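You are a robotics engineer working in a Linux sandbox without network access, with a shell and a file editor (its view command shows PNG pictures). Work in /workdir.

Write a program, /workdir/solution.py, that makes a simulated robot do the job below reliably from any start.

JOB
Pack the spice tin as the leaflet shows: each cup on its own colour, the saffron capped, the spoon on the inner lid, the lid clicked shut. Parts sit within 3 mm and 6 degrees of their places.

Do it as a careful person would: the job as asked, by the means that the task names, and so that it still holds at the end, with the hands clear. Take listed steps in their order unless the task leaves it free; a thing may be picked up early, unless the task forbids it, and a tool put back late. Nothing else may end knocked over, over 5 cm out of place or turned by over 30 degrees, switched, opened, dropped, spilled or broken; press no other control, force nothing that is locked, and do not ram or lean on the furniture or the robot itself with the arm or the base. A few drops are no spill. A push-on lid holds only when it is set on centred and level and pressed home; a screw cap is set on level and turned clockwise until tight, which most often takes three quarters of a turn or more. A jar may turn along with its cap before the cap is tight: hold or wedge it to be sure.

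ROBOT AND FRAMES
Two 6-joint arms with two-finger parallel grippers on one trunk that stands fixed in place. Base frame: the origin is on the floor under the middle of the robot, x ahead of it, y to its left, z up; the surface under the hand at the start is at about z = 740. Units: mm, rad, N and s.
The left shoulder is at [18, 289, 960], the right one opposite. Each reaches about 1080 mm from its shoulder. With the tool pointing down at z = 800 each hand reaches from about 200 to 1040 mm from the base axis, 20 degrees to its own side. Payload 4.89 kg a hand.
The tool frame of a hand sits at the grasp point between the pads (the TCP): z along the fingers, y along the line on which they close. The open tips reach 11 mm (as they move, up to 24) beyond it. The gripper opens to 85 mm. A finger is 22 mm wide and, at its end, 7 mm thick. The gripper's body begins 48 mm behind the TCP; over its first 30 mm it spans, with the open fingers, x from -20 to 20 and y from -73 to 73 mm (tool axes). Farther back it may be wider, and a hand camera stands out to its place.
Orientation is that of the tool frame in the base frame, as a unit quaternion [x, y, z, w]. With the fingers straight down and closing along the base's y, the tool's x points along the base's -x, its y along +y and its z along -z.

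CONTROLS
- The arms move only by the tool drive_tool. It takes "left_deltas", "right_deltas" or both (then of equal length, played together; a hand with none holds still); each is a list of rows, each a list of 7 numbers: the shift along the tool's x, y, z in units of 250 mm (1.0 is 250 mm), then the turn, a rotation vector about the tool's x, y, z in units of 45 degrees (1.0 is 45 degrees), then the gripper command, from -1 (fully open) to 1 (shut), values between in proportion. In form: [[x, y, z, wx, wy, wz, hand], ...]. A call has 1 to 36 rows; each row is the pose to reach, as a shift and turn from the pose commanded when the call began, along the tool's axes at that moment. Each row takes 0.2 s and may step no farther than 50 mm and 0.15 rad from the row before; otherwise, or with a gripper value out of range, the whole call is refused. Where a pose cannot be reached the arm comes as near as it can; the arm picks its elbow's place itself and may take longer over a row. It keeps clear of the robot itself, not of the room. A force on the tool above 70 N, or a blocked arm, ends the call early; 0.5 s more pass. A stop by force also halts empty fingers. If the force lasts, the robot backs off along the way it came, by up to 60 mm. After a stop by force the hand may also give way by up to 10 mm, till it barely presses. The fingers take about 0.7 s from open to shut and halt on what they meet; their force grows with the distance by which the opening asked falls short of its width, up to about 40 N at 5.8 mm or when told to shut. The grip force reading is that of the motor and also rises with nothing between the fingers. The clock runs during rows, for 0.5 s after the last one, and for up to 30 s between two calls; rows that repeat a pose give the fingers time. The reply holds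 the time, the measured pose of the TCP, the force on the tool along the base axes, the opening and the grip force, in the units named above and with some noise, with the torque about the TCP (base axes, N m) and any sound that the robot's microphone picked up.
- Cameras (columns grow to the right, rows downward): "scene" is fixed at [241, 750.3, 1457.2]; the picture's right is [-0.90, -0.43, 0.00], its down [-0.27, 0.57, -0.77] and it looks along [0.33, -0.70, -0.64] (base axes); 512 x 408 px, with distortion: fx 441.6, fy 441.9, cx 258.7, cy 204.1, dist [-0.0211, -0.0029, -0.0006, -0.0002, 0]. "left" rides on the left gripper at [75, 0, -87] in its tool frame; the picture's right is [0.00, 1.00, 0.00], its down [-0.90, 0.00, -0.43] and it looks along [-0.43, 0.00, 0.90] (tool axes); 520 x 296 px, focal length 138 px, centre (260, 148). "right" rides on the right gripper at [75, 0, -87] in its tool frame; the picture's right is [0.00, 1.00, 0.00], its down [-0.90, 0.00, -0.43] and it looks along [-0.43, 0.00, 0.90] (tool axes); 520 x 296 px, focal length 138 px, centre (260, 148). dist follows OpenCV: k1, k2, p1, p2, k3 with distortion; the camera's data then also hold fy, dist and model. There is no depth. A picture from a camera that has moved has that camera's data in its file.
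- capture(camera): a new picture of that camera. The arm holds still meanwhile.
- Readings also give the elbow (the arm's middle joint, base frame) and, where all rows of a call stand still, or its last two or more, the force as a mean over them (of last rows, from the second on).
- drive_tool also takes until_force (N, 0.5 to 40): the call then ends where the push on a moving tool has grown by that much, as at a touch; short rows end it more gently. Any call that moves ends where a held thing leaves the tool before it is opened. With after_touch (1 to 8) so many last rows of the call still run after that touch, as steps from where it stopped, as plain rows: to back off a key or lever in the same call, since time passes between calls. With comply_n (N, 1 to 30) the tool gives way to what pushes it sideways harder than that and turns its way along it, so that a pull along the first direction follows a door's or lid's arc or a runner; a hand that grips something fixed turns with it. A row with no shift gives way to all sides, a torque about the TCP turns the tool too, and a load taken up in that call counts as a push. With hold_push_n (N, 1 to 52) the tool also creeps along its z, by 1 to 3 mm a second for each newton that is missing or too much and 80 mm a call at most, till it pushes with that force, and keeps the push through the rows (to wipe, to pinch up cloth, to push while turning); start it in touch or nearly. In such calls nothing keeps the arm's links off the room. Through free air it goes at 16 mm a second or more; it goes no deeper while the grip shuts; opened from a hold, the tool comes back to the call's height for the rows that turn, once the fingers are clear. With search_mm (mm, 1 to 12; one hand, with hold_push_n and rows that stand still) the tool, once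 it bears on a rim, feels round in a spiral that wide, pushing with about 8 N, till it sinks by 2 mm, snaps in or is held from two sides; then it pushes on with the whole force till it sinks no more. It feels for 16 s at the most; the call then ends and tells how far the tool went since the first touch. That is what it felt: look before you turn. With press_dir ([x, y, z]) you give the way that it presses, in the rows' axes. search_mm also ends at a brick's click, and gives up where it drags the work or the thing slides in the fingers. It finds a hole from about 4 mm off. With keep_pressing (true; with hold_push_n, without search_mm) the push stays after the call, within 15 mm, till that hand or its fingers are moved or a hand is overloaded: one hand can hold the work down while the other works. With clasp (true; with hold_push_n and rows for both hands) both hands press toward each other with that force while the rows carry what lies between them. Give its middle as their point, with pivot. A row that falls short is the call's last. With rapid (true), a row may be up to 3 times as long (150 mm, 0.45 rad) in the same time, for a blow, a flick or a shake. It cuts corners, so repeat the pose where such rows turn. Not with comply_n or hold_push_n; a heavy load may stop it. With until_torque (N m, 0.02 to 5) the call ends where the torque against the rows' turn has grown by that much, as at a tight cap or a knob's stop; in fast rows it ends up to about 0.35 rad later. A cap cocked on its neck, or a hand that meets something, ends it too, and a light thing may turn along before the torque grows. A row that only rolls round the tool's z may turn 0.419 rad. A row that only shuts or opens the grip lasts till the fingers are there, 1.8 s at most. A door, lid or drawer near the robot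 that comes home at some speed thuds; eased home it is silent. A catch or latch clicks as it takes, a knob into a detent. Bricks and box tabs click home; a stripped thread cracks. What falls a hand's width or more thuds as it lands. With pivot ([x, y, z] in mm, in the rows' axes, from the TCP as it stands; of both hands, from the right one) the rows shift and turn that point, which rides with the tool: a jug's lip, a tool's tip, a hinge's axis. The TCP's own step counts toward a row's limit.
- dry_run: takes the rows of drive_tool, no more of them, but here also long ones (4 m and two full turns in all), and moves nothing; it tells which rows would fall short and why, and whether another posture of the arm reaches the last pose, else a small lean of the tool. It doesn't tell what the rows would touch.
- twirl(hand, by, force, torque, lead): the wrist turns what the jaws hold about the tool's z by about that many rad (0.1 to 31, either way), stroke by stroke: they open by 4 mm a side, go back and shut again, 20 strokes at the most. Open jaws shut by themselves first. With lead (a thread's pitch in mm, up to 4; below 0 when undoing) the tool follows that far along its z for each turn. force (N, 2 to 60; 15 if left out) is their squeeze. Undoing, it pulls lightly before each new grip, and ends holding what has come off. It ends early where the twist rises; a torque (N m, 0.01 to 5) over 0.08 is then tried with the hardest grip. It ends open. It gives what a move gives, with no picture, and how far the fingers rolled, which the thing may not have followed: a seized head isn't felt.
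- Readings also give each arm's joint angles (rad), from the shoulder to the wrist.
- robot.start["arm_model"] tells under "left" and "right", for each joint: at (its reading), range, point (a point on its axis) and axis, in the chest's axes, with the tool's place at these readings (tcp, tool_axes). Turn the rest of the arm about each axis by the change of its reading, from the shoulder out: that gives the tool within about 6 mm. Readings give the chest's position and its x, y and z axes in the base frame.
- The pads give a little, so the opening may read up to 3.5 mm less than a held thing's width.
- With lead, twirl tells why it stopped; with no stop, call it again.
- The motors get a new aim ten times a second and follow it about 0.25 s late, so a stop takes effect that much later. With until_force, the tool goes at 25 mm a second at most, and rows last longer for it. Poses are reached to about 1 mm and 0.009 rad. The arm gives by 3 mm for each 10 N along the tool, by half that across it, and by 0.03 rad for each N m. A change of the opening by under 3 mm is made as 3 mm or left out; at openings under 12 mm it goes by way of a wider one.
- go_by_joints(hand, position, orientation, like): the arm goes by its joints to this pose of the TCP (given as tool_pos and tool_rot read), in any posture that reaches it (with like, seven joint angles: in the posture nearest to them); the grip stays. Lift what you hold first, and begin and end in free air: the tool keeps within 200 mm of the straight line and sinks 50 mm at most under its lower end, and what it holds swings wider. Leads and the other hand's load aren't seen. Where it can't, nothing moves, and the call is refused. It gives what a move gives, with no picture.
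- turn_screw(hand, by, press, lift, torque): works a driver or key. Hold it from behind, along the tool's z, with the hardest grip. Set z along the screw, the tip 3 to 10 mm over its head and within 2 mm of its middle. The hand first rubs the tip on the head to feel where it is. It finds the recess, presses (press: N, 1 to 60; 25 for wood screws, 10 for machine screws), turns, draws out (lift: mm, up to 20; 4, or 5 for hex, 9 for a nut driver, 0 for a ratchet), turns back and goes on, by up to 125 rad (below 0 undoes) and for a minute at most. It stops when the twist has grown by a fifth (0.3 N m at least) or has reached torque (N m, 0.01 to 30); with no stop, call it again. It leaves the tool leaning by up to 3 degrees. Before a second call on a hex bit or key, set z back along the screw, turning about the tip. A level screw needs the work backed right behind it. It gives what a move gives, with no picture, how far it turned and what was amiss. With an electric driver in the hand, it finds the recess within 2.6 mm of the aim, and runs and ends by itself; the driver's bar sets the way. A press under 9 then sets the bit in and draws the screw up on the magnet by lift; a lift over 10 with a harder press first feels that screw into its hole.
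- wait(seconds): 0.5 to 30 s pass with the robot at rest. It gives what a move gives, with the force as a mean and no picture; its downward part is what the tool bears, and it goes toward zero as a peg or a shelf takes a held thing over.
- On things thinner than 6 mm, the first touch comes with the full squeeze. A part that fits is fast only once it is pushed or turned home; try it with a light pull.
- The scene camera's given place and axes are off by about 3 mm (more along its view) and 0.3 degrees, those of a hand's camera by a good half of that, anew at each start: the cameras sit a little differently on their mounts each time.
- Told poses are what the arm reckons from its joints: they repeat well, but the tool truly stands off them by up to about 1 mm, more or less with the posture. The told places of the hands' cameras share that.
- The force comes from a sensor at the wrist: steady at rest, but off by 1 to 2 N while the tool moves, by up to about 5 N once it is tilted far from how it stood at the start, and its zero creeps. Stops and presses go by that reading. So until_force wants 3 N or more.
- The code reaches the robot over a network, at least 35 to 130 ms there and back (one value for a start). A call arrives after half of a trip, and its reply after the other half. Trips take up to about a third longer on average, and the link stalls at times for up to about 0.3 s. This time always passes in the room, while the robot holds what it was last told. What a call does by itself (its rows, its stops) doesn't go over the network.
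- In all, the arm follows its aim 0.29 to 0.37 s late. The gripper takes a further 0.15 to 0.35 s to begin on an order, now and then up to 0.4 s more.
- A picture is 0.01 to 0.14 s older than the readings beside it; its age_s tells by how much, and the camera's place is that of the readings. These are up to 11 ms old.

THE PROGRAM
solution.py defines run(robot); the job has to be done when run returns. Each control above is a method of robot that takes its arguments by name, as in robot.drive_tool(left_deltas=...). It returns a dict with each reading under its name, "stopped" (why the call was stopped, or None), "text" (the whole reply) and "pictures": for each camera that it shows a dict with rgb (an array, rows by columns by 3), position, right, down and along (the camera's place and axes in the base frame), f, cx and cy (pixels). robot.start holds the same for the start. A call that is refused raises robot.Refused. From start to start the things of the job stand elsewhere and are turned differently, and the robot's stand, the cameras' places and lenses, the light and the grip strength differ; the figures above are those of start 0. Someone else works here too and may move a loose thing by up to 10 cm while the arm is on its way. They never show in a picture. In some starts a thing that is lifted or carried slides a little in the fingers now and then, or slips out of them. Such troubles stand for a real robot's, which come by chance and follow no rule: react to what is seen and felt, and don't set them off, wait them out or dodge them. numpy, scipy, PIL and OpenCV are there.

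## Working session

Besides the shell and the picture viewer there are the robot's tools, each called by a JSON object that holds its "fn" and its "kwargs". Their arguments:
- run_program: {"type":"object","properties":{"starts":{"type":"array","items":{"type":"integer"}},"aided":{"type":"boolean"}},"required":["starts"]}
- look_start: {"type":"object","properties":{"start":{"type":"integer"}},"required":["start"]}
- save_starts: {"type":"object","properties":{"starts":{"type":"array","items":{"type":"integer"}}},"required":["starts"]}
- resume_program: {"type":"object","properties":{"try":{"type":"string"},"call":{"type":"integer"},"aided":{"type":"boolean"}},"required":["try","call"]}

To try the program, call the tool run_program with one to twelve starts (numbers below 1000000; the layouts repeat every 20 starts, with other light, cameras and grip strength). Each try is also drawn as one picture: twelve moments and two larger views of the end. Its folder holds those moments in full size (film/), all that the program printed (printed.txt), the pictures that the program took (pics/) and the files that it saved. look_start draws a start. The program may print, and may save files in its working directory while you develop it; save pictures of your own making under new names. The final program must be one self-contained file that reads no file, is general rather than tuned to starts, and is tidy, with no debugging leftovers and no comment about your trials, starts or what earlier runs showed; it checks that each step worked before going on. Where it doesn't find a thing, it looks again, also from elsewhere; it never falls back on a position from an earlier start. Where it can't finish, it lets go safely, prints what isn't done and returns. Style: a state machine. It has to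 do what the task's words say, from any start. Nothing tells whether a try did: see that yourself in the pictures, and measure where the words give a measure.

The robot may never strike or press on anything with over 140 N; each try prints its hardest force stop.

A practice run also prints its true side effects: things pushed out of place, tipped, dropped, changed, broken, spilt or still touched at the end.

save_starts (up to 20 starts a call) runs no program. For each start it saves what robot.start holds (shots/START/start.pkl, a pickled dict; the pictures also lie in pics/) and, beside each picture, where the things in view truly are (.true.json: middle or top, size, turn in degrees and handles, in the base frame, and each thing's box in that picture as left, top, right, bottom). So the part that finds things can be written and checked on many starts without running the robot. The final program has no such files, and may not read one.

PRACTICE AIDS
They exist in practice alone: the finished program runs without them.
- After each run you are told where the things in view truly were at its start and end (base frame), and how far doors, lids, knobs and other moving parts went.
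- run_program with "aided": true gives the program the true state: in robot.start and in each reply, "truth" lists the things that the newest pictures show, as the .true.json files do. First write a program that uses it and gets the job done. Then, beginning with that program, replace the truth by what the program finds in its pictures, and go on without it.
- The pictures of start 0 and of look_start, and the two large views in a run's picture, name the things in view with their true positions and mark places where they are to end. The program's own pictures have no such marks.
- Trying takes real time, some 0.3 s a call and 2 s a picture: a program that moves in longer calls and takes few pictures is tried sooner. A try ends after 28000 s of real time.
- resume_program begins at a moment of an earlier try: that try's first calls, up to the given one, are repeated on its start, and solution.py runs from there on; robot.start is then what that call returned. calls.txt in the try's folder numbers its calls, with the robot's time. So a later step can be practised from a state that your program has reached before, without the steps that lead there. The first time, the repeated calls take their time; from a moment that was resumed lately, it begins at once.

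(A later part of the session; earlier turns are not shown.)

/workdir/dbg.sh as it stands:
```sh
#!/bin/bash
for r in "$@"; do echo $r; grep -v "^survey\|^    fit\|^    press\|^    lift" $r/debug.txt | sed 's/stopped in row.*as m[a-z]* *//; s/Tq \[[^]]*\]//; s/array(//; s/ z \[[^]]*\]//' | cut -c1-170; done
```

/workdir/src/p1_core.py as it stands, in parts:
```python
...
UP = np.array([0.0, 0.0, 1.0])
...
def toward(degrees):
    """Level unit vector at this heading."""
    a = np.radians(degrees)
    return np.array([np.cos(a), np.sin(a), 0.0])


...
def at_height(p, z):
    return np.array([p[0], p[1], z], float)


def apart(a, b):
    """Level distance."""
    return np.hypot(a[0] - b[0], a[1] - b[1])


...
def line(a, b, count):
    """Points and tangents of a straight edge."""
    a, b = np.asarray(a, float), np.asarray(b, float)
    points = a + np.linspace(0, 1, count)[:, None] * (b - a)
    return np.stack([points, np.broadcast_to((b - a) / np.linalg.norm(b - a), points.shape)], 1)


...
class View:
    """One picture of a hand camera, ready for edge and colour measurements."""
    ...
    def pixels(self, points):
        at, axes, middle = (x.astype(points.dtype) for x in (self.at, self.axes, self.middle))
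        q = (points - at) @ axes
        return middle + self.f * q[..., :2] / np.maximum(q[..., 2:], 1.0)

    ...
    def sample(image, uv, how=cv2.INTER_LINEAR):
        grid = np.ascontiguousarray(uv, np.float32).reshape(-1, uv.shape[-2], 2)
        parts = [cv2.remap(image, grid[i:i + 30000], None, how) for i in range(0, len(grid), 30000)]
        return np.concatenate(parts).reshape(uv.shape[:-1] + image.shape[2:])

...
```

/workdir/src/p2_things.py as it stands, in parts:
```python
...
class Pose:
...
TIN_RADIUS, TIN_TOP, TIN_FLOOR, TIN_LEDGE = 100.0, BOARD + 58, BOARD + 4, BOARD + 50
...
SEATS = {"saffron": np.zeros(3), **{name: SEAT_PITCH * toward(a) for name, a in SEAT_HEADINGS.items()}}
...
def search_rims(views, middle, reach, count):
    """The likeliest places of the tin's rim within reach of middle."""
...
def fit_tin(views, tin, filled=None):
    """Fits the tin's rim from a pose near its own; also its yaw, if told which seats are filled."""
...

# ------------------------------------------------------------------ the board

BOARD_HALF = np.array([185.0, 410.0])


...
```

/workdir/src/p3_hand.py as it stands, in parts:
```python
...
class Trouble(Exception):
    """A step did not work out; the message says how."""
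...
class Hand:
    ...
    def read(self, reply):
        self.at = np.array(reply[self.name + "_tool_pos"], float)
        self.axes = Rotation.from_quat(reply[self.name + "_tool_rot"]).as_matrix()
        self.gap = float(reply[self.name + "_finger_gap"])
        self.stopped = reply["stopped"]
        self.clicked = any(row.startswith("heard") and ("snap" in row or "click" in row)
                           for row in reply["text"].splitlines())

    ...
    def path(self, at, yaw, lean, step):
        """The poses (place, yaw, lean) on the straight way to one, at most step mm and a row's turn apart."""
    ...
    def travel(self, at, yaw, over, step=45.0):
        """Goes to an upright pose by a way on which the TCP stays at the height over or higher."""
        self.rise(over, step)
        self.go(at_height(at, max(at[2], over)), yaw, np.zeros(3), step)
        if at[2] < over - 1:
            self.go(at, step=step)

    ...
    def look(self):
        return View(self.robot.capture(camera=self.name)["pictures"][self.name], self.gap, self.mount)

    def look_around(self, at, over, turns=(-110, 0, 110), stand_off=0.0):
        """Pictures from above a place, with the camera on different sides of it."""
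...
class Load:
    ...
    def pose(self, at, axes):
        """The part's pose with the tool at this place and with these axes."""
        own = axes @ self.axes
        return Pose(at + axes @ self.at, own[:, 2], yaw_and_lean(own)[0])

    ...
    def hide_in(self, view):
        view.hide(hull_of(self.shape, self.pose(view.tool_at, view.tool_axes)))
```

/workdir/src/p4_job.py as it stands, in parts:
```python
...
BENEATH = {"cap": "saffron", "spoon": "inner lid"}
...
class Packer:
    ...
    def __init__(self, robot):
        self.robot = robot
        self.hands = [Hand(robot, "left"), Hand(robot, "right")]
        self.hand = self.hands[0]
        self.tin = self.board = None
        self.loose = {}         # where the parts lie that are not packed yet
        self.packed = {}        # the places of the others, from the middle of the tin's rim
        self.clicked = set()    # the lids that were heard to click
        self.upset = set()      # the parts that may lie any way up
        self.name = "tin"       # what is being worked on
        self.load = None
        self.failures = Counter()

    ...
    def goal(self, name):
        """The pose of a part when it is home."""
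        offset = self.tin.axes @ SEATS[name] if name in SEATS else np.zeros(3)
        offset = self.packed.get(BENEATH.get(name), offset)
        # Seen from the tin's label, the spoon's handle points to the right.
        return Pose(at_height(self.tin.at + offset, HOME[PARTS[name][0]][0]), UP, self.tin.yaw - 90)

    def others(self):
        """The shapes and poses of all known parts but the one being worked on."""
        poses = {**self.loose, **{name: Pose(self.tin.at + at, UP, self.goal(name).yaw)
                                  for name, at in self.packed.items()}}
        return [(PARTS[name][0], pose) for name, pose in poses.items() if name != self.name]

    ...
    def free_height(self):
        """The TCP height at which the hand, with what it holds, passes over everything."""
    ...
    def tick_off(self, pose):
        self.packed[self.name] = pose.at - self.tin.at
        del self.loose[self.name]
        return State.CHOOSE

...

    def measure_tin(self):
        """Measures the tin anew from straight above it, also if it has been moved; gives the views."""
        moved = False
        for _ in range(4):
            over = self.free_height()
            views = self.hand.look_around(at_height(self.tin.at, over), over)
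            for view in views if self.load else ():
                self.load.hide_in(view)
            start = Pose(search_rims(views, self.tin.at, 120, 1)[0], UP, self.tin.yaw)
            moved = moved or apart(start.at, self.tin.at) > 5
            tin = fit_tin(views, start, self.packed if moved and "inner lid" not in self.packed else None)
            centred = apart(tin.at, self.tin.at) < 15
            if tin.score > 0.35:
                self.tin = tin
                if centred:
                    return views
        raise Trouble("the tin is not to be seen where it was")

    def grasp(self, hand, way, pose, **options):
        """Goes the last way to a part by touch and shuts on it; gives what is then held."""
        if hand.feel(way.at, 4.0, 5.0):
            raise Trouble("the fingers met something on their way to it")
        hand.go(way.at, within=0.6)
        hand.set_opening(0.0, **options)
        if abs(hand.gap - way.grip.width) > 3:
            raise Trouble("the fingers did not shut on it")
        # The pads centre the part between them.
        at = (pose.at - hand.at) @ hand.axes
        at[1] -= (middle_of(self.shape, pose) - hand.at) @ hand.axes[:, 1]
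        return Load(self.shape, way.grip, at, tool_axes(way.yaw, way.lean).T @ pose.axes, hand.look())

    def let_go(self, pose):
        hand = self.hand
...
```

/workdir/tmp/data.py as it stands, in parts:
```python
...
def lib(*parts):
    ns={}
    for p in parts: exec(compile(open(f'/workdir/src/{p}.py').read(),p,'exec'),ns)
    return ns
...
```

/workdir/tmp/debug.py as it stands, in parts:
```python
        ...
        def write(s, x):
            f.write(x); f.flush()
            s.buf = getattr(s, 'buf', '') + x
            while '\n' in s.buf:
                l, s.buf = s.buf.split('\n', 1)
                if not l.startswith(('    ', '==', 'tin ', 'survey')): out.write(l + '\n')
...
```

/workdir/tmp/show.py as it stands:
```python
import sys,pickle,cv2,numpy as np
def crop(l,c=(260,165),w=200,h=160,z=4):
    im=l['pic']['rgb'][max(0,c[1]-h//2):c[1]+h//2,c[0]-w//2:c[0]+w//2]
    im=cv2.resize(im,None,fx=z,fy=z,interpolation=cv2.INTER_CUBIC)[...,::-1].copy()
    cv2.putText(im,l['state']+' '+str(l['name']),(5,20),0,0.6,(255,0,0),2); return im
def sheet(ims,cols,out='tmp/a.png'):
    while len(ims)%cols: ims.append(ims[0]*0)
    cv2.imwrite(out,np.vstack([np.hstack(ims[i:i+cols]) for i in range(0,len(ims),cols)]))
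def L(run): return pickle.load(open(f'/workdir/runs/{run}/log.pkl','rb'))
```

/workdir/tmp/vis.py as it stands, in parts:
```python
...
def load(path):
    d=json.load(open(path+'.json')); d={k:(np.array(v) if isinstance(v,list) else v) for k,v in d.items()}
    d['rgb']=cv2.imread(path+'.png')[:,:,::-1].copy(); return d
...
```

```bash
cd /workdir; python3 tmp/judge.py 023; for r in 123 129; do ./dbg.sh runs/023_start$r | sed -n '/== lid/,$p' | cut -c1-140; done; ./dbg.sh runs/023_start124 | sed -n '/== spoon/,/== lid/p' | cut -c1-140; for r in runs/023_*; do echo $r $(grep -c "touch\|! call" $r/debug.txt) $(grep -c set_down $r/debug.txt) $(grep -c slide $r/debug.txt); done; du -sh runs; df -h . | tail -1
```

```text
023_start120 cups 2.1 z/tilt [(774.0, 0)] cap 1.4 z 790.0 inner 0.0 z 808.0 spoon 1.4 z 813.0 yaw +0 tilt 0 lid z 825.0 tilt 0 tinyaw -90.0
023_start122 cups 2.0 z/tilt [(774.0, 0)] cap 1.4 z 790.0 inner 1.4 z 808.0 spoon 2.0 z 813.0 yaw +0 tilt 0 lid z 825.0 tilt 0 tinyaw -90.0
023_start123 cups 1.3 z/tilt [(774.0, 0)] cap 1.0 z 790.0 inner 1.0 z 808.0 spoon 1.0 z 813.0 yaw +0 tilt 0 lid z 825.0 tilt 0 tinyaw -90.0
023_start124 cups 1.4 z/tilt [(774.0, 0)] cap 1.4 z 790.0 inner 1.4 z 808.0 spoon 0.0 z 813.0 yaw +0 tilt 0 lid z 825.0 tilt 0 tinyaw -90.0
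023_start125 cups 1.0 z/tilt [(774.0, 0)] cap 1.0 z 790.0 inner 1.0 z 808.0 spoon 2.2 z 813.0 yaw -1 tilt 0 lid z 825.0 tilt 0 tinyaw -90.0
023_start126 cups 2.0 z/tilt [(774.0, 0)] cap 1.4 z 790.0 inner 1.4 z 808.0 spoon 2.8 z 813.0 yaw +0 tilt 0 lid z 825.0 tilt 0 tinyaw -90.0
023_start128 cups 1.3 z/tilt [(774.0, 0)] cap 1.0 z 790.0 inner 1.0 z 808.0 spoon 1.0 z 813.0 yaw +0 tilt 0 lid z 825.0 tilt 0 tinyaw -90.0
023_start129 cups 1.0 z/tilt [(774.0, 0)] cap 0.0 z 790.0 inner 1.0 z 808.0 spoon 1.0 z 813.0 yaw +0 tilt 0 lid z 825.0 tilt 0 tinyaw -90.0
023_start130 cups 2.3 z/tilt [(774.0, 0)] cap 0.0 z 790.0 inner 1.0 z 808.0 spoon 2.2 z 813.0 yaw +0 tilt 0 lid z 825.0 tilt 0 tinyaw -90.0
023_start133 cups 2.0 z/tilt [(774.0, 0)] cap 1.4 z 790.0 inner 1.4 z 808.0 spoon 2.2 z 813.0 yaw +0 tilt 0 lid z 825.0 tilt 0 tinyaw -90.0
023_start135 cups 2.1 z/tilt [(774.0, 0)] cap 1.4 z 790.0 inner 1.0 z 808.0 spoon 2.0 z 813.0 yaw +0 tilt 0 lid z 825.0 tilt 0 tinyaw -90.0
023_start136 cups 1.3 z/tilt [(774.0, 0)] cap 1.0 z 790.0 inner 1.0 z 808.0 spoon 1.4 z 813.0 yaw +0 tilt 0 lid z 825.0 tilt 0 tinyaw -90.0
== lid (left) call 422 t=747 pic 123
    located [771.1 339.8 782. ] tilt 0.0 yaw 0.6 sc 0.76 TRUE [770. 340. 779.] tilt 0 yaw -40.0
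    grip FROM_TOP w 30 at [ 0.  0. 30.] yaw 1 lean [0. 0. 0.] open 52
    ! call 439 [770.8 340.3 892.1] F [-0.1  0.1 -0.8]  gap 0.0 t 774.4 stopped in row 5 (left hand): the held thing left the tool; the comma
lid: the left hand was stopped: stopped in row 5 (left hand): the held thing left the tool; the commanded pose is now the measured one
== lid (left) call 443 t=780 pic 128
    fallen lid pic 128 [770.7 339.7 781.8] tilt 0.4 yaw 0.2 sc 0.77 TRUE [770. 340. 779.] tilt 0 yaw -40.0
    fallen lid pic 131 [770.7 339.7 781.7] tilt 0.2 yaw 1.0 sc 0.68 TRUE [770. 340. 779.] tilt 0 yaw -40.0
    located [770.8 339.7 782. ] tilt 0.0 yaw 0.9 sc 0.77 TRUE [770. 340. 779.] tilt 0 yaw -40.0
    grip FROM_TOP w 30 at [ 0.  0. 30.] yaw 1 lean [0. 0. 0.] open 52
    ! call 470 [690.8 -39.5 859.4] F [ 1.   0.  -1.7]  gap 29.7 t 843.3 []
    ! call 472 [691.3 -40.  857.8] F [-1.5  2.1 19.7]  gap 29.7 t 847.9  ['heard: snap']
The tin is packed and shut.
== lid (left) call 436 t=798 pic 132
    located [598.2 437.6 782. ] tilt 0.0 yaw 1.0 sc 0.78 TRUE [597. 438. 779.] tilt 0 yaw 73.0
    grip FROM_TOP w 30 at [ 0.  0. 30.] yaw 1 lean [0. 0. 0.] open 52
    ! call 452 [598.6 438.  892.8] F [ 0.2  0.2 -1. ]  gap 0.0 t 823.7 stopped in row 5 (left hand): the held thing left the tool; the comma
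lid: the left hand was stopped: stopped in row 5 (left hand): the held thing left the tool; the commanded pose is now the measured one
== lid (left) call 456 t=829 pic 137
    fallen lid pic 137 [598.3 441.9 781.9] tilt 0.5 yaw 1.2 sc 0.78 TRUE [597. 442. 779.] tilt 0 yaw 73.0
    fallen lid pic 140 [598.2 441.7 781.8] tilt 0.4 yaw 1.4 sc 0.70 TRUE [597. 442. 779.] tilt 0 yaw 73.0
    located [598.2 441.6 782. ] tilt 0.0 yaw 1.3 sc 0.78 TRUE [597. 442. 779.] tilt 0 yaw 73.0
    grip FROM_TOP w 30 at [ 0.  0. 30.] yaw 1 lean [0. 0. 0.] open 52
    ! call 484 [540.3 110.1 859.3] F [ 0.7 -0.2 -2.3]  gap 29.6 t 893.9 []
    ! call 486 [540.8 109.7 857.8] F [-0.1  1.2 17.6]  gap 29.6 t 898.6  ['heard: snap']
The tin is packed and shut.
== spoon (left) call 369 t=654 pic 101
    located [395.6 -44.8 769.5] tilt 0.0 yaw 175.9 sc 0.75 TRUE [395. -45. 760.] tilt 0 yaw 177.0
    grip FROM_TOP w 10 at [-34.9   2.5  16.5] yaw -4 lean [0. 0. 0.] open 26
    ! call 385 [371.  -42.5 870.9] F [-0.6 -0.8 -1.4]  gap 0.0 t 681.6 stopped in row 5 (left hand): the held thing left the tool; the comma
spoon: the left hand was stopped: stopped in row 5 (left hand): the held thing left the tool; the commanded pose is now the measured one
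== spoon (left) call 389 t=687 pic 106
    fallen pic 106 ([390. , -41.4, 759.8]), 'tilt 0 sc 0.79') TRUE [388.9 -41.7 760. ] tilt 0 yaw 175.0
    fallen pic 110 ([390.1, -41.1, 759.8]), 'tilt 0 sc 0.77') TRUE [388.9 -41.7 760. ] tilt 0 yaw 175.0
    located [389.6 -41.8 769.5] tilt 0.0 yaw 173.5 sc 0.76 TRUE [388.9 -41.7 760. ] tilt 0 yaw 175.0
    grip FROM_TOP w 10 at [-34.8   4.   16.5] yaw -7 lean [0. 0. 0.] open 26
    ! call 421 [540.5  25.9 838.4] F [-0.2 -0.6 -0.1]  gap 9.9 t 752.2 []
== lid (left) call 436 t=775 pic 123
runs/023_start120 17 0 2
runs/023_start122 15 0 0
runs/023_start123 15 0 0
runs/023_start124 16 0 0
runs/023_start125 13 0 2
runs/023_start126 13 0 0
runs/023_start128 14 1 1
runs/023_start129 15 0 1
runs/023_start130 13 0 0
runs/023_start133 16 1 0
runs/023_start135 16 0 1
runs/023_start136 13 0 0
7.6G	runs
/dev/vda        252G  9.7G   72G  12% /
```

View /workdir/runs/023_start129/film.png

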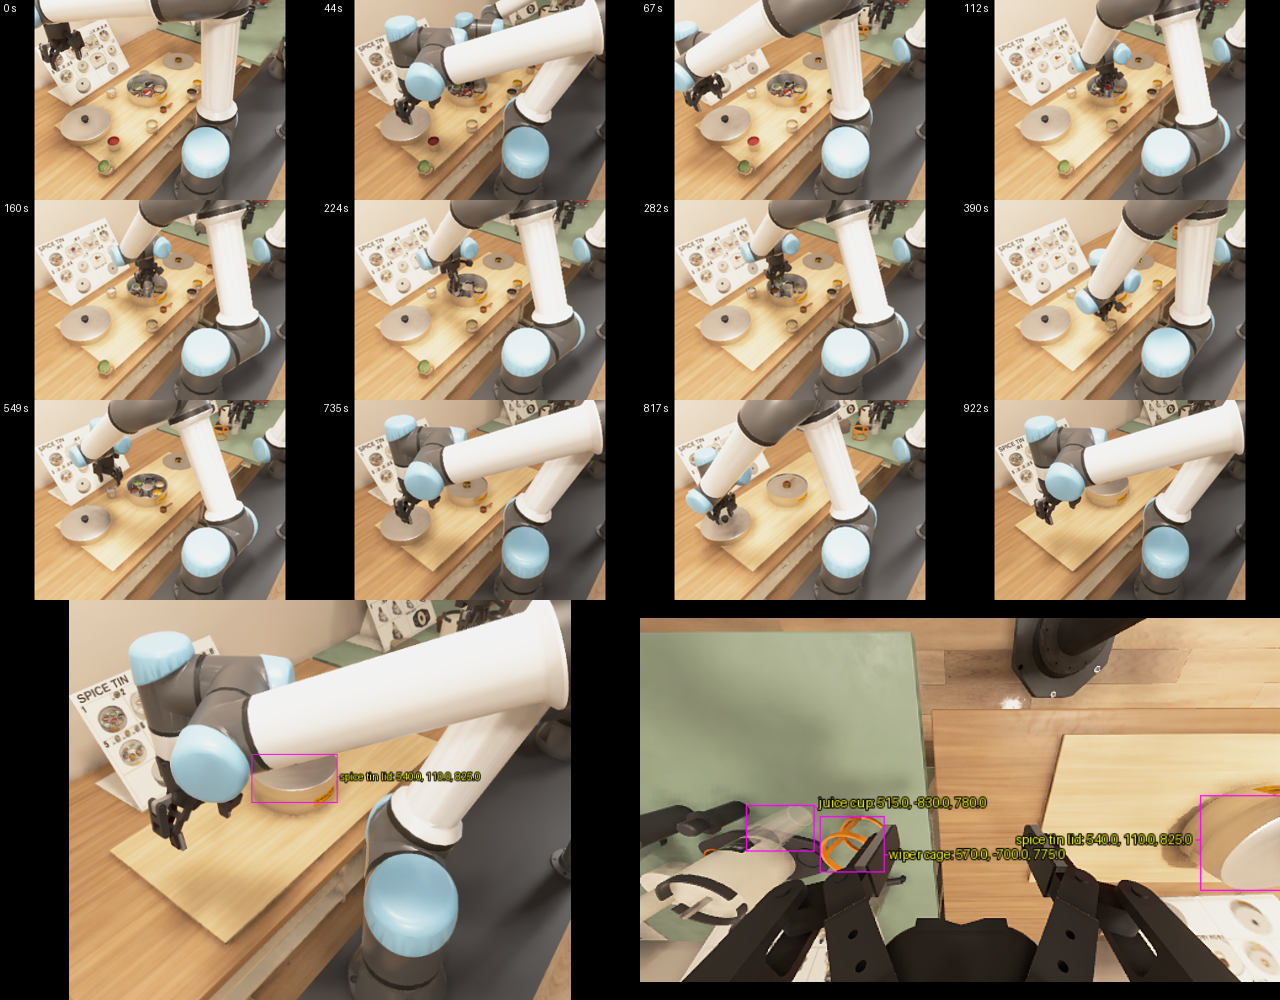

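```bash
cd /workdir && cat > tmp/bias.py <<'E'
import sys,pickle,glob,numpy as np
np.set_printoptions(precision=1,suppress=True)
SH={"cardamom": 0, "cinnamon": 60, "sugar": 120, "turmeric": 180, "ginger": 240, "pepper": 300}
tw=lambda a:np.array([np.cos(np.radians(a)),np.sin(np.radians(a))])
R={}
for d in sorted(sum([glob.glob('runs/%s*'%r) for r in sys.argv[1:]],[])):
    L=pickle.load(open(d+'/log.pkl','rb'))
    def last(name): return [l for l in L if l['name']==name and l['state'] in('verify','locate')][-1]
    for n in ['saffron',*SH]:
        l=last(n); T=l['truth']; tin=np.array(T['spice tin']['centre'][:2]); y=T['spice tin']['yaw']+90
        R.setdefault(('cup',l['hand']),[]).append(T[n+' cup']['centre'][:2]-tin-(63.5*tw(SH[n]+y) if n in SH else 0))
        R.setdefault((n,''),[]).append(R[('cup',l['hand'])][-1])
        R.setdefault(('tin est',l['hand']),[]).append(l['tin'][0][:2]-tin)
    l=last('inner lid'); T=l['truth']; tin=np.array(T['spice tin']['centre'][:2])
    R.setdefault(('inner',l['hand']),[]).append(T['flat inner lid']['centre'][:2]-tin)
    l=last('spoon'); T=l['truth']; tin=np.array(T['spice tin']['centre'][:2]); y=T['spice tin']['yaw']
    s=np.array(T['spice spoon']['centre'][:2])-20*tw(y)
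    R.setdefault(('spoon-tin',l['hand']),[]).append(s-tin); R.setdefault(('spoon-inner',l['hand']),[]).append(s-T['flat inner lid']['centre'][:2])
    print(d[5:],l['hand'],'inner',T['flat inner lid']['centre'][:2]-tin,'est',l['packed']['inner lid'][:2],'spoon',s-tin,'est',last('lid')['packed']['spoon'][:2])
for k,v in sorted(R.items()): v=np.array(v); print(k,len(v),'mean',v.mean(0),'sd',v.std(0),'max %.1f'%np.hypot(*v.T).max())
E
python3 tmp/bias.py 021 023
```

```text
021_start101 right inner [1. 1.] est [ 0.4 -0.2] spoon [1. 0.] est [1.9 0.2]
021_start104 left inner [ 1. -1.] est [ 0.1 -0. ] spoon [ 2. -2.] est [ 2.1 -1.1]
021_start107 left inner [-1.  0.] est [-0.6 -0.9] spoon [-0.5 -1.8] est [-0.1 -1.2]
021_start108 right inner [0. 0.] est [ 0.1 -0.3] spoon [1. 0.] est [ 1.7 -0.2]
021_start111 right inner [ 1. -1.] est [ 0.8 -0.9] spoon [ 1. -2.] est [ 1.9 -2. ]
021_start112 left inner [-1.  1.] est [ 0.3 -0.5] spoon [-1.  2.] est [-0.5  1.9]
021_start113 right inner [0. 0.] est [ 0.1 -0.3] spoon [0. 0.] est [1.  0.2]
021_start114 right inner [0. 0.] est [ 0.2 -0.7] spoon [0. 0.] est [1.3 0. ]
021_start116 left inner [1. 1.] est [ 0.9 -0.3] spoon [1. 1.] est [1.4 0.4]
021_start117 left inner [0. 0.] est [-0.1 -0.7] spoon [1. 0.] est [1.2 0.6]
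021_start118 right inner [-1.  0.] est [-1.1 -0.3] spoon [-1. -1.] est [-0.5 -0. ]
021_start119 right inner [0. 0.] est [-0.1 -0.2] spoon [0. 0.] est [0.9 0.1]
023_start120 right inner [0. 0.] est [-0.2 -0.5] spoon [-1.  1.] est [0.5 1. ]
023_start122 left inner [-1. -1.] est [-0.8 -0.4] spoon [ 0. -2.] est [ 0.4 -0.2]
023_start123 left inner [-1.  0.] est [-0.9 -0.4] spoon [ 0. -1.] est [ 0.2 -1.1]
023_start124 left inner [-1.  1.] est [-0.3  0. ] spoon [0. 0.] est [ 0.5 -0.8]
023_start125 right inner [ 0. -1.] est [ 0.2 -0.3] spoon [ 1. -2.] est [ 1.9 -1.4]
023_start126 left inner [ 1. -1.] est [ 1.  -0.4] spoon [ 2. -2.] est [ 2.3 -2.2]
023_start128 right inner [0. 1.] est [ 0.3 -0.1] spoon [-1.  0.] est [ 0.5 -0.1]
023_start129 left inner [1. 0.] est [ 0.9 -0.3] spoon [1. 0.] est [1.4 0.2]
023_start130 right inner [-1.  0.] est [-0.3 -0.3] spoon [-2. -1.] est [-0.1 -0.3]
023_start133 right inner [-1. -1.] est [-0.6 -0.8] spoon [-1. -2.] est [ 0.1 -1.4]
023_start135 left inner [-1.  0.] est [-0.2 -0.7] spoon [-2.  0.] est [-0.7  0.4]
023_start136 left inner [0. 1.] est [0.2 0.3] spoon [1. 1.] est [1.1 1.1]
('cardamom', '') 24 mean [-0.   0.4] sd [0.5 0.8] max 2.1
('cinnamon', '') 24 mean [-0.4  0.6] sd [0.7 0.6] max 2.1
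('cup', 'left') 99 mean [-0.1  0.2] sd [0.7 0.9] max 2.3
('cup', 'right') 69 mean [-0.2  0.2] sd [0.5 0.7] max 2.1
('ginger', '') 24 mean [-0.2 -0.4] sd [0.7 0.9] max 2.0
('inner', 'right') 24 mean [-0.2  0.3] sd [0.7 0.5] max 1.4
('pepper', '') 24 mean [ 0.1 -0.3] sd [0.5 0.7] max 2.0
('saffron', '') 24 mean [-0.   0.2] sd [0.6 0.8] max 2.2
('spoon-inner', 'left') 12 mean [ 0.5 -0.5] sd [0.6 0.7] max 1.8
('spoon-inner', 'right') 12 mean [-0.1 -0.5] sd [0.6 0.6] max 1.4
('spoon-tin', 'left') 12 mean [ 0.4 -0.4] sd [1.1 1.3] max 2.8
('spoon-tin', 'right') 12 mean [-0.2 -0.6] sd [1. 1.] max 2.2
('sugar', '') 24 mean [-0.3  0.6] sd [0.8 0.8] max 2.3
('tin est', 'left') 99 mean [0.  0.2] sd [0.9 0.8] max 2.5
('tin est', 'right') 69 mean [0.  0.1] sd [0.5 0.6] max 1.7
('turmeric', '') 24 mean [-0.1  0.2] sd [0.5 0.6] max 1.1
```

```bash
cd /workdir && for r in 021_start104 023_start126 021_start111 023_start125 023_start133 023_start130; do echo $r; sed -n '/== inner/,/== lid/p' runs/$r/debug.txt | grep -v "grip\|lift\|could" | sed 's/Tq \[[^]]*\]//; s/ z \[[^]]*\]//' | cut -c1-160; done
```

```text
021_start104
== inner lid (right) call 584 t=1012 pic 151
    located [ 632.3 -276.   753.7] tilt 0.0 yaw -2.6 sc 0.78 TRUE [ 631. -276.  758.] tilt 0 yaw 95.0
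    ! call 606 [541.7  60.8 827.7] F [0.8 0.7 1.9]  gap 40.3 t 1047.7 stopped in row 10 (right hand): the force on the tool changed by as mu []
    fit [540.9  60.9 802.6] tilt 1.0 yaw -90.1 sc 0.61 d [ 0.1 -0.  -1.1] TRUE [540.  60. 808.] tilt 0 yaw 98.0
== spoon (left) call 617 t=1068 pic 160
    located [396.6 -44.9 769.5] tilt 0.0 yaw 176.4 sc 0.70 TRUE [395. -45. 760.] tilt 0 yaw 177.0
    ! call 639 [541.7  25.8 839.1] F [ 0.2 -0.9 -0.2]  gap 10.1 t 1105.7 stopped in row 12 (left hand): the force on the tool changed by as muc []
    fit [543.6  59.  821.9] tilt 1.3 yaw -90.7 sc 0.80 d [ 2.  -1.1 -0.6] TRUE [542.  58. 813.] tilt 0 yaw -90.0
== lid (left) call 654 t=1128 pic 172
023_start126
== inner lid (right) call 315 t=553 pic 92
    located [ 728.4 -183.4  753.7] tilt 0.0 yaw 3.7 sc 0.69 TRUE [ 728. -183.  758.] tilt 0 yaw 170.0
    ! call 335 [691.  110.1 827.7] F [ 0.8  0.1 -1.3]  gap 40.8 t 587.7 stopped in row 9 (right hand): the force on the tool changed by as muc []
    fit [691.3 109.3 803.3] tilt 1.6 yaw -89.7 sc 0.59 d [ 1.  -0.4 -0.4] TRUE [691. 110. 808.] tilt 0 yaw 166.0
== spoon (left) call 346 t=609 pic 101
    located [528.6 195.1 769.5] tilt 0.0 yaw 119.0 sc 0.76 TRUE [526.7 196.5 760. ] tilt 0 yaw 119.0
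    ! call 371 [692.1  74.3 839. ] F [ 0.3 -0.2  0.6]  gap 10.0 t 651.4 stopped in row 12 (left hand): the force on the tool changed by as muc []
    fit [693.3 106.9 821.9] tilt 1.7 yaw -90.5 sc 0.80 d [ 1.3 -1.7 -0.6] TRUE [692. 108. 813.] tilt 0 yaw -90.0
== lid (left) call 386 t=674 pic 113
021_start111
== inner lid (right) call 330 t=569 pic 92
    located [ 569.  -410.6  753.7] tilt 0.0 yaw -0.1 sc 0.69 TRUE [ 569. -410.  758.] tilt 0 yaw 106.0
    ! call 354 [590.6 -40.6 827.5] F [ 1.  -0.4 -0.6]  gap 40.3 t 608.0 stopped in row 9 (right hand): the force on the tool changed by as muc []
    fit [590.4 -41.2 802.9] tilt 1.0 yaw -89.9 sc 0.57 d [ 0.8 -0.9 -0.8] TRUE [590. -40. 808.] tilt 0 yaw 106.0
== spoon (right) call 363 t=623 pic 101
    located [380.9 -12.2 765.1] tilt 37.6 yaw 88.8 sc 0.72 TRUE [385.2 -15.8 750. ] tilt 35 yaw 82.0
    set_down call 380 swing 0
    ! call 383 [446.4  60.2 780.4] F [ 0.8 -0.2 -0.4]  gap 31.8 t 662.2 stopped in row 29 (right hand): the force on the tool changed by as mu []
== spoon (right) call 392 t=676 pic 109
    fallen pic 109 (array([446.4,  59.5, 759.8]), 'tilt 0 sc 0.71') TRUE [446.7  61.  760. ] tilt 0 yaw 89.0
    located [446.9  59.9 769.5] tilt 0.0 yaw 89.2 sc 0.75 TRUE [446.7  61.  760. ] tilt 0 yaw 89.0
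    slide [0.1 0.  3.1] [ 0.  -2.8  0. ] expect [589.5 -42.  847.2] TRUE [590. -43. 839.] tilt 2 yaw -90.0
    ! call 421 [590.4 -77.  839.2] F [ 0.5  0.  -0.7]  gap 10.0 t 729.9 stopped in row 12 (right hand): the force on the tool changed by as mu []
    fit [591.4 -42.5 821.7] tilt 1.8 yaw -91.0 sc 0.76 d [ 1.1 -1.1 -0.8] TRUE [591. -42. 813.] tilt 0 yaw -90.0
== lid (left) call 438 t=760 pic 122
023_start125
== inner lid (right) call 313 t=536 pic 92
    located [ 749.7 -331.2  753.7] tilt 0.0 yaw 0.5 sc 0.68 TRUE [ 749. -331.  758.] tilt 0 yaw 81.0
    ! call 336 [690.4 -39.4 827.4] F [ 0.5 -0.2  0.5]  gap 40.4 t 572.9 stopped in row 10 (right hand): the force on the tool changed by as mu []
    fit [690.5 -40.2 803.4] tilt 1.2 yaw -89.9 sc 0.58 d [ 0.2 -0.3 -0.3] TRUE [690. -39. 808.] tilt 0 yaw 80.0
== spoon (right) call 345 t=588 pic 101
    located [542.2 -54.  769.5] tilt 0.0 yaw 218.6 sc 0.74 TRUE [541.5 -53.4 760. ] tilt 0 yaw -141.0
    ! call 370 [690.2 -75.7 839.1] F [0.2 0.6 1.1]  gap 10.0 t 626.6 stopped in row 12 (right hand): the force on the tool changed by as mu []
    fit [692.3 -41.5 822. ] tilt 5.5 yaw -91.8 sc 0.72 d [ 1.7 -1.1 -0.5] TRUE [691.3 -42.  813. ] tilt 0 yaw -91.0
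== lid (left) call 387 t=657 pic 113
023_start133
== inner lid (right) call 362 t=651 pic 101
    located [ 598.3 -294.9  753.7] tilt 0.0 yaw 2.7 sc 0.53 TRUE [ 598. -294.  758.] tilt 0 yaw -90.0
    ! call 383 [539.1   9.5 827.5] F [-0.7 -0.5  1.5]  gap 40.6 t 686.6 stopped in row 9 (right hand): the force on the tool changed by as muc []
    fit [539.1   8.8 802.9] tilt 0.5 yaw -89.7 sc 0.60 d [-0.6 -0.8 -0.8] TRUE [539.  10. 808.] tilt 0 yaw -93.0
== spoon (right) call 392 t=702 pic 110
    located [372.8  68.9 769.5] tilt 0.0 yaw 49.4 sc 0.83 TRUE [371.6  70.1 760. ] tilt 0 yaw 48.0
    ! call 414 [539.3 -26.8 839.1] F [ 0.2 -0.4  0.6]  gap 9.9 t 739.9 stopped in row 12 (right hand): the force on the tool changed by as mu []
    fit [539.8   7.9 821.1] tilt 3.7 yaw -90.2 sc 0.76 d [ 0.7 -0.6 -1.4] TRUE [539.   8. 813.] tilt 0 yaw -90.0
== lid (left) call 431 t=771 pic 122
023_start130
== inner lid (right) call 322 t=566 pic 92
    located [ 796.4 -387.1  753.7] tilt 0.0 yaw -2.4 sc 0.67 TRUE [ 796. -387.  758.] tilt 0 yaw -102.0
    ! call 343 [689.8 -39.1 828.1] F [0.  0.2 1. ]  gap 40.0 t 601.6 stopped in row 10 (right hand): the force on the tool changed by as mu []
    fit [689.  -40.  804.7] tilt 3.2 yaw -89.9 sc 0.57 d [-0.3 -0.3  1. ] TRUE [689. -39. 808.] tilt 0 yaw -102.0
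== spoon (right) call 352 t=617 pic 101
    located [ 520.5 -133.9  769.5] tilt 0.0 yaw 138.6 sc 0.67 TRUE [ 519.9 -133.4  760. ] tilt 0 yaw 138.0
    ! call 378 [688.2 -74.8 839.8] F [ 0.7 -0.3  1.1]  gap 10.1 t 657.0 stopped in row 12 (right hand): the force on the tool changed by as mu []
    fit [689.  -40.2 822.5] tilt 6.6 yaw -90.7 sc 0.74 d [ 0.1 -0.   0. ] TRUE [688. -41. 813.] tilt 0 yaw -90.0
== lid (left) call 395 t=688 pic 113
```

```bash
cd /workdir && cat > tmp/moves.py <<'E'
import sys,pickle,glob,numpy as np
N={'cap': 'small cup lid', 'spoon': 'spice spoon', 'inner lid': 'flat inner lid', 'lid': 'spice tin lid'}
n=0
for d in sorted(sum([glob.glob('runs/%s*'%r) for r in sys.argv[1:]],[])):
    try: L=pickle.load(open(d+'/log.pkl','rb'))
    except Exception: continue
    n+=1; prev={}; lastp=None
    for i,l in enumerate(L):
        for k,t in l['truth'].items():
            c=np.array(t['centre'])
            if k in prev:
                dd=np.hypot(*(c-prev[k][0])[:2]); own=N.get(l['name'],str(l['name'])+' cup')==k
                held=own and (l['state'] in('carry','verify','hand_over','set_down') or l.get('upset'))
                if dd>8 and not held and abs(c[2]-prev[k][0][2])<12 and (k,i-1)!=lastp: print(d[5:],i,l['state'],l['name'],'| moved',k,'%.0f mm'%dd,'turn %.0f'%((t['yaw']-prev[k][1]+180)%360-180))
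                if dd>8: lastp=(k,i)
            prev[k]=(c,t['yaw'])
print(n)
E
python3 tmp/moves.py 011 012 013 014 015 021 023
```

```text
011_start14 102 locate turmeric | moved turmeric cup 49 mm turn -6
011_start14 109 locate turmeric | moved turmeric cup 26 mm turn -6
012_start11 17 locate saffron | moved saffron cup 91 mm turn 0
012_start16 67 locate ginger | moved ginger cup 147 mm turn 51
012_start19 120 locate sugar | moved spice tin leaflet 105 mm turn 1
013_start11 17 locate saffron | moved saffron cup 59 mm turn 5
014_start11 22 locate saffron | moved saffron cup 270 mm turn -3
014_start11 33 locate cap | moved small cup lid 31 mm turn 8
014_start18 22 locate saffron | moved cardamom cup 20 mm turn -9
014_start18 22 locate saffron | moved saffron cup 99 mm turn -2
014_start18 56 locate cinnamon | moved cinnamon cup 86 mm turn 17
014_start5 22 locate saffron | moved saffron cup 286 mm turn -12
014_start5 25 locate saffron | moved saffron cup 61 mm turn -2
014_start5 42 locate cap | moved small cup lid 18 mm turn -101
014_start6 22 locate saffron | moved saffron cup 136 mm turn 0
014_start6 39 locate cap | moved small cup lid 15 mm turn -55
014_start6 45 pick cap | moved small cup lid 69 mm turn 2
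015_start47 22 locate saffron | moved saffron cup 32 mm turn 0
015_start47 39 locate cap | moved small cup lid 27 mm turn -135
015_start49 97 locate inner lid | moved flat inner lid 109 mm turn -2
015_start49 126 locate lid | moved spice tin lid 72 mm turn 3
015_start51 35 locate cinnamon | moved cinnamon cup 62 mm turn -4
015_start51 109 locate spoon | moved spice spoon 89 mm turn 4
015_start53 26 locate cap | moved small cup lid 68 mm turn 0
015_start58 45 locate cardamom | moved cardamom cup 59 mm turn 0
021_start107 58 carry pepper | moved cardamom cup 88 mm turn 15
021_start107 58 carry pepper | moved cinnamon cup 73 mm turn 15
021_start107 58 carry pepper | moved sugar cup 12 mm turn -14
021_start107 58 carry pepper | moved saffron cup 72 mm turn 15
021_start107 58 carry pepper | moved small cup lid 72 mm turn 15
021_start107 58 carry pepper | moved spice tin 74 mm turn 15
021_start108 100 locate inner lid | moved flat inner lid 59 mm turn -1
021_start113 53 locate pepper | moved pepper cup 90 mm turn 10
021_start118 17 locate saffron | moved saffron cup 68 mm turn 5
023_start120 44 locate cardamom | moved cardamom cup 77 mm turn -1
023_start129 102 locate inner lid | moved flat inner lid 78 mm turn -8
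55
```

```bash
cd /workdir && cat > tmp/t_label.py <<'E'
import sys,glob; sys.path.insert(0,'tmp')
from show import *
from data import lib
globals().update(lib('p0_head','p1_core','p2_things'))
ims=[]
for d in sorted(glob.glob('runs/023*'))[:8]:
    LL=pickle.load(open(d+'/log.pkl','rb')); tin=np.array(LL[20]['truth']['spice tin']['centre'])
    best=min((l for l in LL if l['state'] in('locate','survey','pick')),key=lambda l:np.linalg.norm(np.array(l['pic']['position'])-(tin+(-210,0,170))))
    v=View(best['pic'],best['gap'],best['mount'])
    a=np.radians(np.arange(120,240,0.25)); z=np.arange(812,746,-0.5)
    P=np.stack(np.broadcast_arrays(tin[0]+100*np.cos(a)[None],tin[1]+100*np.sin(a)[None],z[:,None]),-1)
    im=v.sample(v.rgb,v.pixels(P)).clip(0,255).astype(np.uint8)[...,::-1].copy()
    cv2.line(im,(240,0),(240,10),(255,0,0)); ims.append(im); print(d,(v.at-tin).round())
sheet(ims,2)
E
python3 tmp/t_label.py
```

```text
runs/023_start120 [-186.   -2.  145.]
runs/023_start122 [-197.  -16.  143.]
runs/023_start123 [-200.  -53.  148.]
runs/023_start124 [-191.    1.  144.]
runs/023_start125 [-210.   25.  145.]
runs/023_start126 [-147.   13.  141.]
runs/023_start128 [-236.   48.  143.]
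runs/023_start129 [-176.   57.  144.]
```

View /workdir/tmp/a.png

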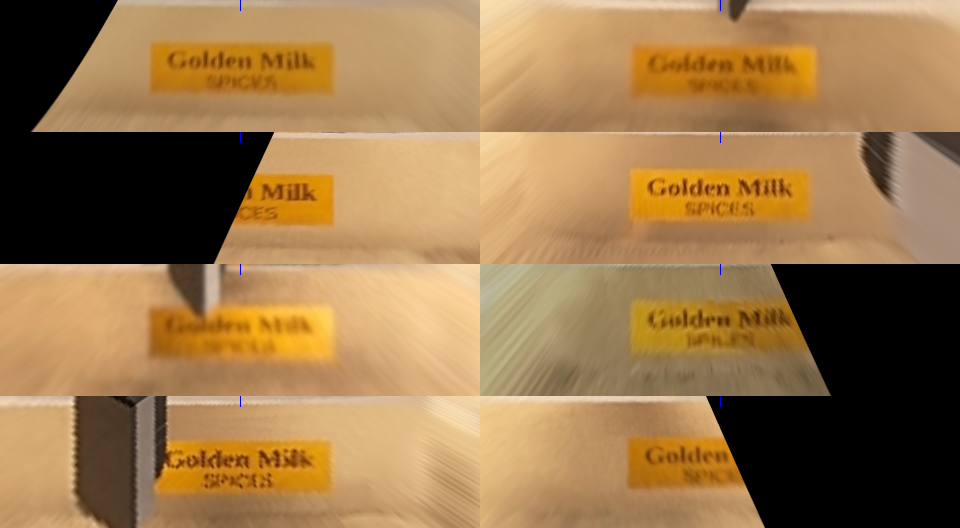

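```bash
cd /workdir && python3 - <<'E'
p='src/p2_things.py'; s=open(p).read()
s=s.replace('''

# ------------------------------------------------------------------ the board
''','''

def yaw_by_label(view, tin):
    """The tin's yaw as the yellow label on its front tells it, or None."""
    headings = tin.yaw + np.arange(-75, 76)
    uv = view.pixels(np.array([[tin.at - TIN_RADIUS * toward(a) - UP * depth for a in headings]
                               for depth in range(20, 42, 3)]))
    _, green, blue = np.moveaxis(view.sample(view.smooth, uv) + 8, -1, 0)
    clear = view.sample(view.clear, uv) > 0.99
    signs = np.where((clear & (green > 2.3 * blue)).any(0), 1.0, -1.0 * clear.all(0))
    match = np.convolve(signs, [-1] * 12 + [1] * 45 + [-1] * 12, "same") / 69
    return float(headings[match == match.max()].mean()) if match.max() > 0.4 else None


# ------------------------------------------------------------------ the board
''')
open(p,'w').write(s)

p='src/p4_job.py'; s=open(p).read()
s=s.replace("# the places of the others, from the middle of the tin's rim","# the places of the others, in the tin's frame")
old=s[s.index("        offset = self.tin.axes @ SEATS[name]"):s.index("        # Seen from the tin's label")]
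s=s.replace(old,'''        offset = self.tin.axes @ self.packed.get(BENEATH.get(name), SEATS.get(name, np.zeros(3)))
''')
s=s.replace("Pose(self.tin.at + at, UP, self.goal(name).yaw)","Pose(self.tin.at + self.tin.axes @ at, UP, self.goal(name).yaw)")
s=s.replace("self.packed[self.name] = pose.at - self.tin.at","self.packed[self.name] = (pose.at - self.tin.at) @ self.tin.axes")
old=s[s.index("    def measure_tin(self):"):s.index("    def grasp(self")]
new='''    def measure_tin(self):
        """Measures the tin anew from straight above it, also if it has been moved; gives the views."""
        for _ in range(5):
            over = self.free_height()
            views = self.hand.look_around(at_height(self.tin.at, over), over)
            for view in views if self.load else ():
                self.load.hide_in(view)
            start = Pose(search_rims(views, self.tin.at, 120, 1)[0], UP, self.tin.yaw)
            self.turned |= apart(start.at, self.tin.at) > 5
            seats_show = "inner lid" not in self.packed
            tin = fit_tin(views, start, self.packed if self.turned and seats_show else None)
            centred = apart(tin.at, self.tin.at) < 15
            if tin.score > 0.35:
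                self.tin = tin
                if centred and self.turned and not seats_show:
                    self.read_label()
                elif centred:
                    self.turned = False
                    return views
        raise Trouble("the tin is not to be seen where it was")

    def read_label(self):
        """Looks at the tin's front to tell how it is turned."""
        over = self.free_height()
        for heading in self.tin.yaw + np.array([0, 25, -25]):
            self.hand.travel(at_height(self.tin.at - 125 * toward(heading), over), heading, over)
            yaw = yaw_by_label(self.hand.look(), self.tin)
            if yaw is not None:
                self.tin.yaw, self.turned = yaw, False
                return

'''
s=s.replace(old,new)
s=s.replace('''        self.loose = {}         # where''','''        self.turned = False     # whether the tin may have been turned since it was measured
        self.loose = {}         # where''')
open(p,'w').write(s)
E
cat > tmp/t_label2.py <<'E'
import sys,glob; sys.path.insert(0,'tmp')
from show import *
from data import lib
globals().update(lib('p0_head','p1_core','p2_things'))
for d in sorted(glob.glob('runs/02[13]*')):
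    LL=pickle.load(open(d+'/log.pkl','rb')); out=[]
    def tin(l): return Pose(l['tin'][0],UP,l['tin'][1])
    ls=sorted((l for l in LL[12:] if l['state'] in('locate','survey','pick')),key=lambda l:np.linalg.norm(l['at']-(tin(l).at+(-125,0,60)))+np.linalg.norm(np.array(l['pic']['position'])-(tin(l).at+(-200,0,150))))[:2]
    for l in ls:
        v=View(l['pic'],l['gap'],l['mount'])
        r=[yaw_by_label(v,Pose(l['tin'][0],UP,l['tin'][1]+o)) for o in (0,20,-30)]
        out.append((np.round(v.at-tin(l).at).tolist(),[None if x is None else round(x-l['truth']['spice tin']['yaw']-90,1) for x in r]))
    print(d[5:],out)
E
python3 tmp/t_label2.py
```

```text
021_start101 [([-176.0, 41.0, 114.0], [-0.1, -0.1, -0.1]), ([-193.0, 74.0, 114.0], [-0.1, -0.1, -0.1])]
021_start104 [([-234.0, 14.0, 117.0], [-0.1, -0.1, -0.1]), ([-245.0, 3.0, 117.0], [-0.1, -0.1, -0.1])]
021_start107 [([-200.0, 19.0, 116.0], [-1.9, -1.9, -1.9]), ([-250.0, 60.0, 113.0], [None, None, None])]
021_start108 [([-148.0, -52.0, 115.0], [1.1, 1.1, 1.1]), ([-209.0, 74.0, 115.0], [0.6, 0.6, 0.6])]
021_start111 [([-141.0, -11.0, 112.0], [0.5, 0.5, 0.5]), ([-140.0, -18.0, 112.0], [0.0, 0.0, 0.0])]
021_start112 [([-173.0, 20.0, 115.0], [0.2, 0.2, 0.2]), ([-261.0, 94.0, 116.0], [None, None, None])]
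021_start113 [([-218.0, 9.0, 115.0], [0.9, 0.9, 0.9]), ([-232.0, 4.0, 116.0], [-0.1, -0.1, -0.1])]
021_start114 [([-141.0, -19.0, 111.0], [0.6, 0.6, 0.6]), ([-224.0, -107.0, 111.0], [None, None, None])]
021_start116 [([-235.0, 2.0, 114.0], [0.1, 0.1, 0.1]), ([-228.0, 32.0, 114.0], [0.1, 0.1, 0.1])]
021_start117 [([-162.0, 6.0, 112.0], [-0.0, -0.0, -0.0]), ([-207.0, -53.0, 113.0], [-0.0, -0.0, -0.0])]
021_start118 [([-213.0, 9.0, 116.0], [-0.1, -0.1, -0.1]), ([-222.0, 51.0, 117.0], [-0.1, -0.1, -0.1])]
021_start119 [([-233.0, 21.0, 112.0], [-0.6, -0.6, -0.6]), ([-155.0, -14.0, 114.0], [0.4, 0.4, 0.4])]
023_start120 [([-191.0, -56.0, 115.0], [-0.1, -0.1, -0.1]), ([-255.0, 23.0, 115.0], [0.4, 0.4, 0.4])]
023_start122 [([-197.0, -16.0, 114.0], [0.3, 0.3, 0.3]), ([-239.0, -67.0, 115.0], [None, None, None])]
023_start123 [([-201.0, -53.0, 119.0], [0.8, 0.8, 0.8]), ([-219.0, 82.0, 118.0], [-0.2, -0.2, -0.2])]
023_start124 [([-193.0, 0.0, 115.0], [0.1, 0.1, 0.1]), ([-234.0, 17.0, 115.0], [0.1, 0.1, 0.1])]
023_start125 [([-216.0, -43.0, 114.0], [0.5, 0.5, 0.5]), ([-210.0, 25.0, 116.0], [0.0, 0.0, 0.0])]
023_start126 [([-148.0, 13.0, 112.0], [-0.0, -0.0, -0.0]), ([-250.0, -58.0, 112.0], [-0.0, -0.0, -0.0])]
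023_start128 [([-146.0, -52.0, 118.0], [0.5, 0.5, 0.5]), ([-209.0, 75.0, 118.0], [-0.0, -0.0, -0.0])]
023_start129 [([-153.0, -61.0, 115.0], [6.9, 6.9, 6.9]), ([-135.0, -28.0, 115.0], [3.9, 3.9, 3.9])]
023_start130 [([-206.0, 48.0, 120.0], [-1.0, -1.0, -1.0]), ([-166.0, -18.0, 119.0], [1.0, 1.0, 1.0])]
023_start133 [([-225.0, 7.0, 115.0], [0.1, 0.1, 0.1]), ([-234.0, 3.0, 118.0], [0.1, 0.1, 0.1])]
023_start135 [([-236.0, -7.0, 115.0], [-0.2, -0.2, -0.2]), ([-184.0, -9.0, 114.0], [-2.2, -2.2, -2.2])]
023_start136 [([-235.0, 2.0, 116.0], [-0.0, -0.0, -0.0]), ([-230.0, 33.0, 115.0], [0.5, 0.5, 0.5])]
```

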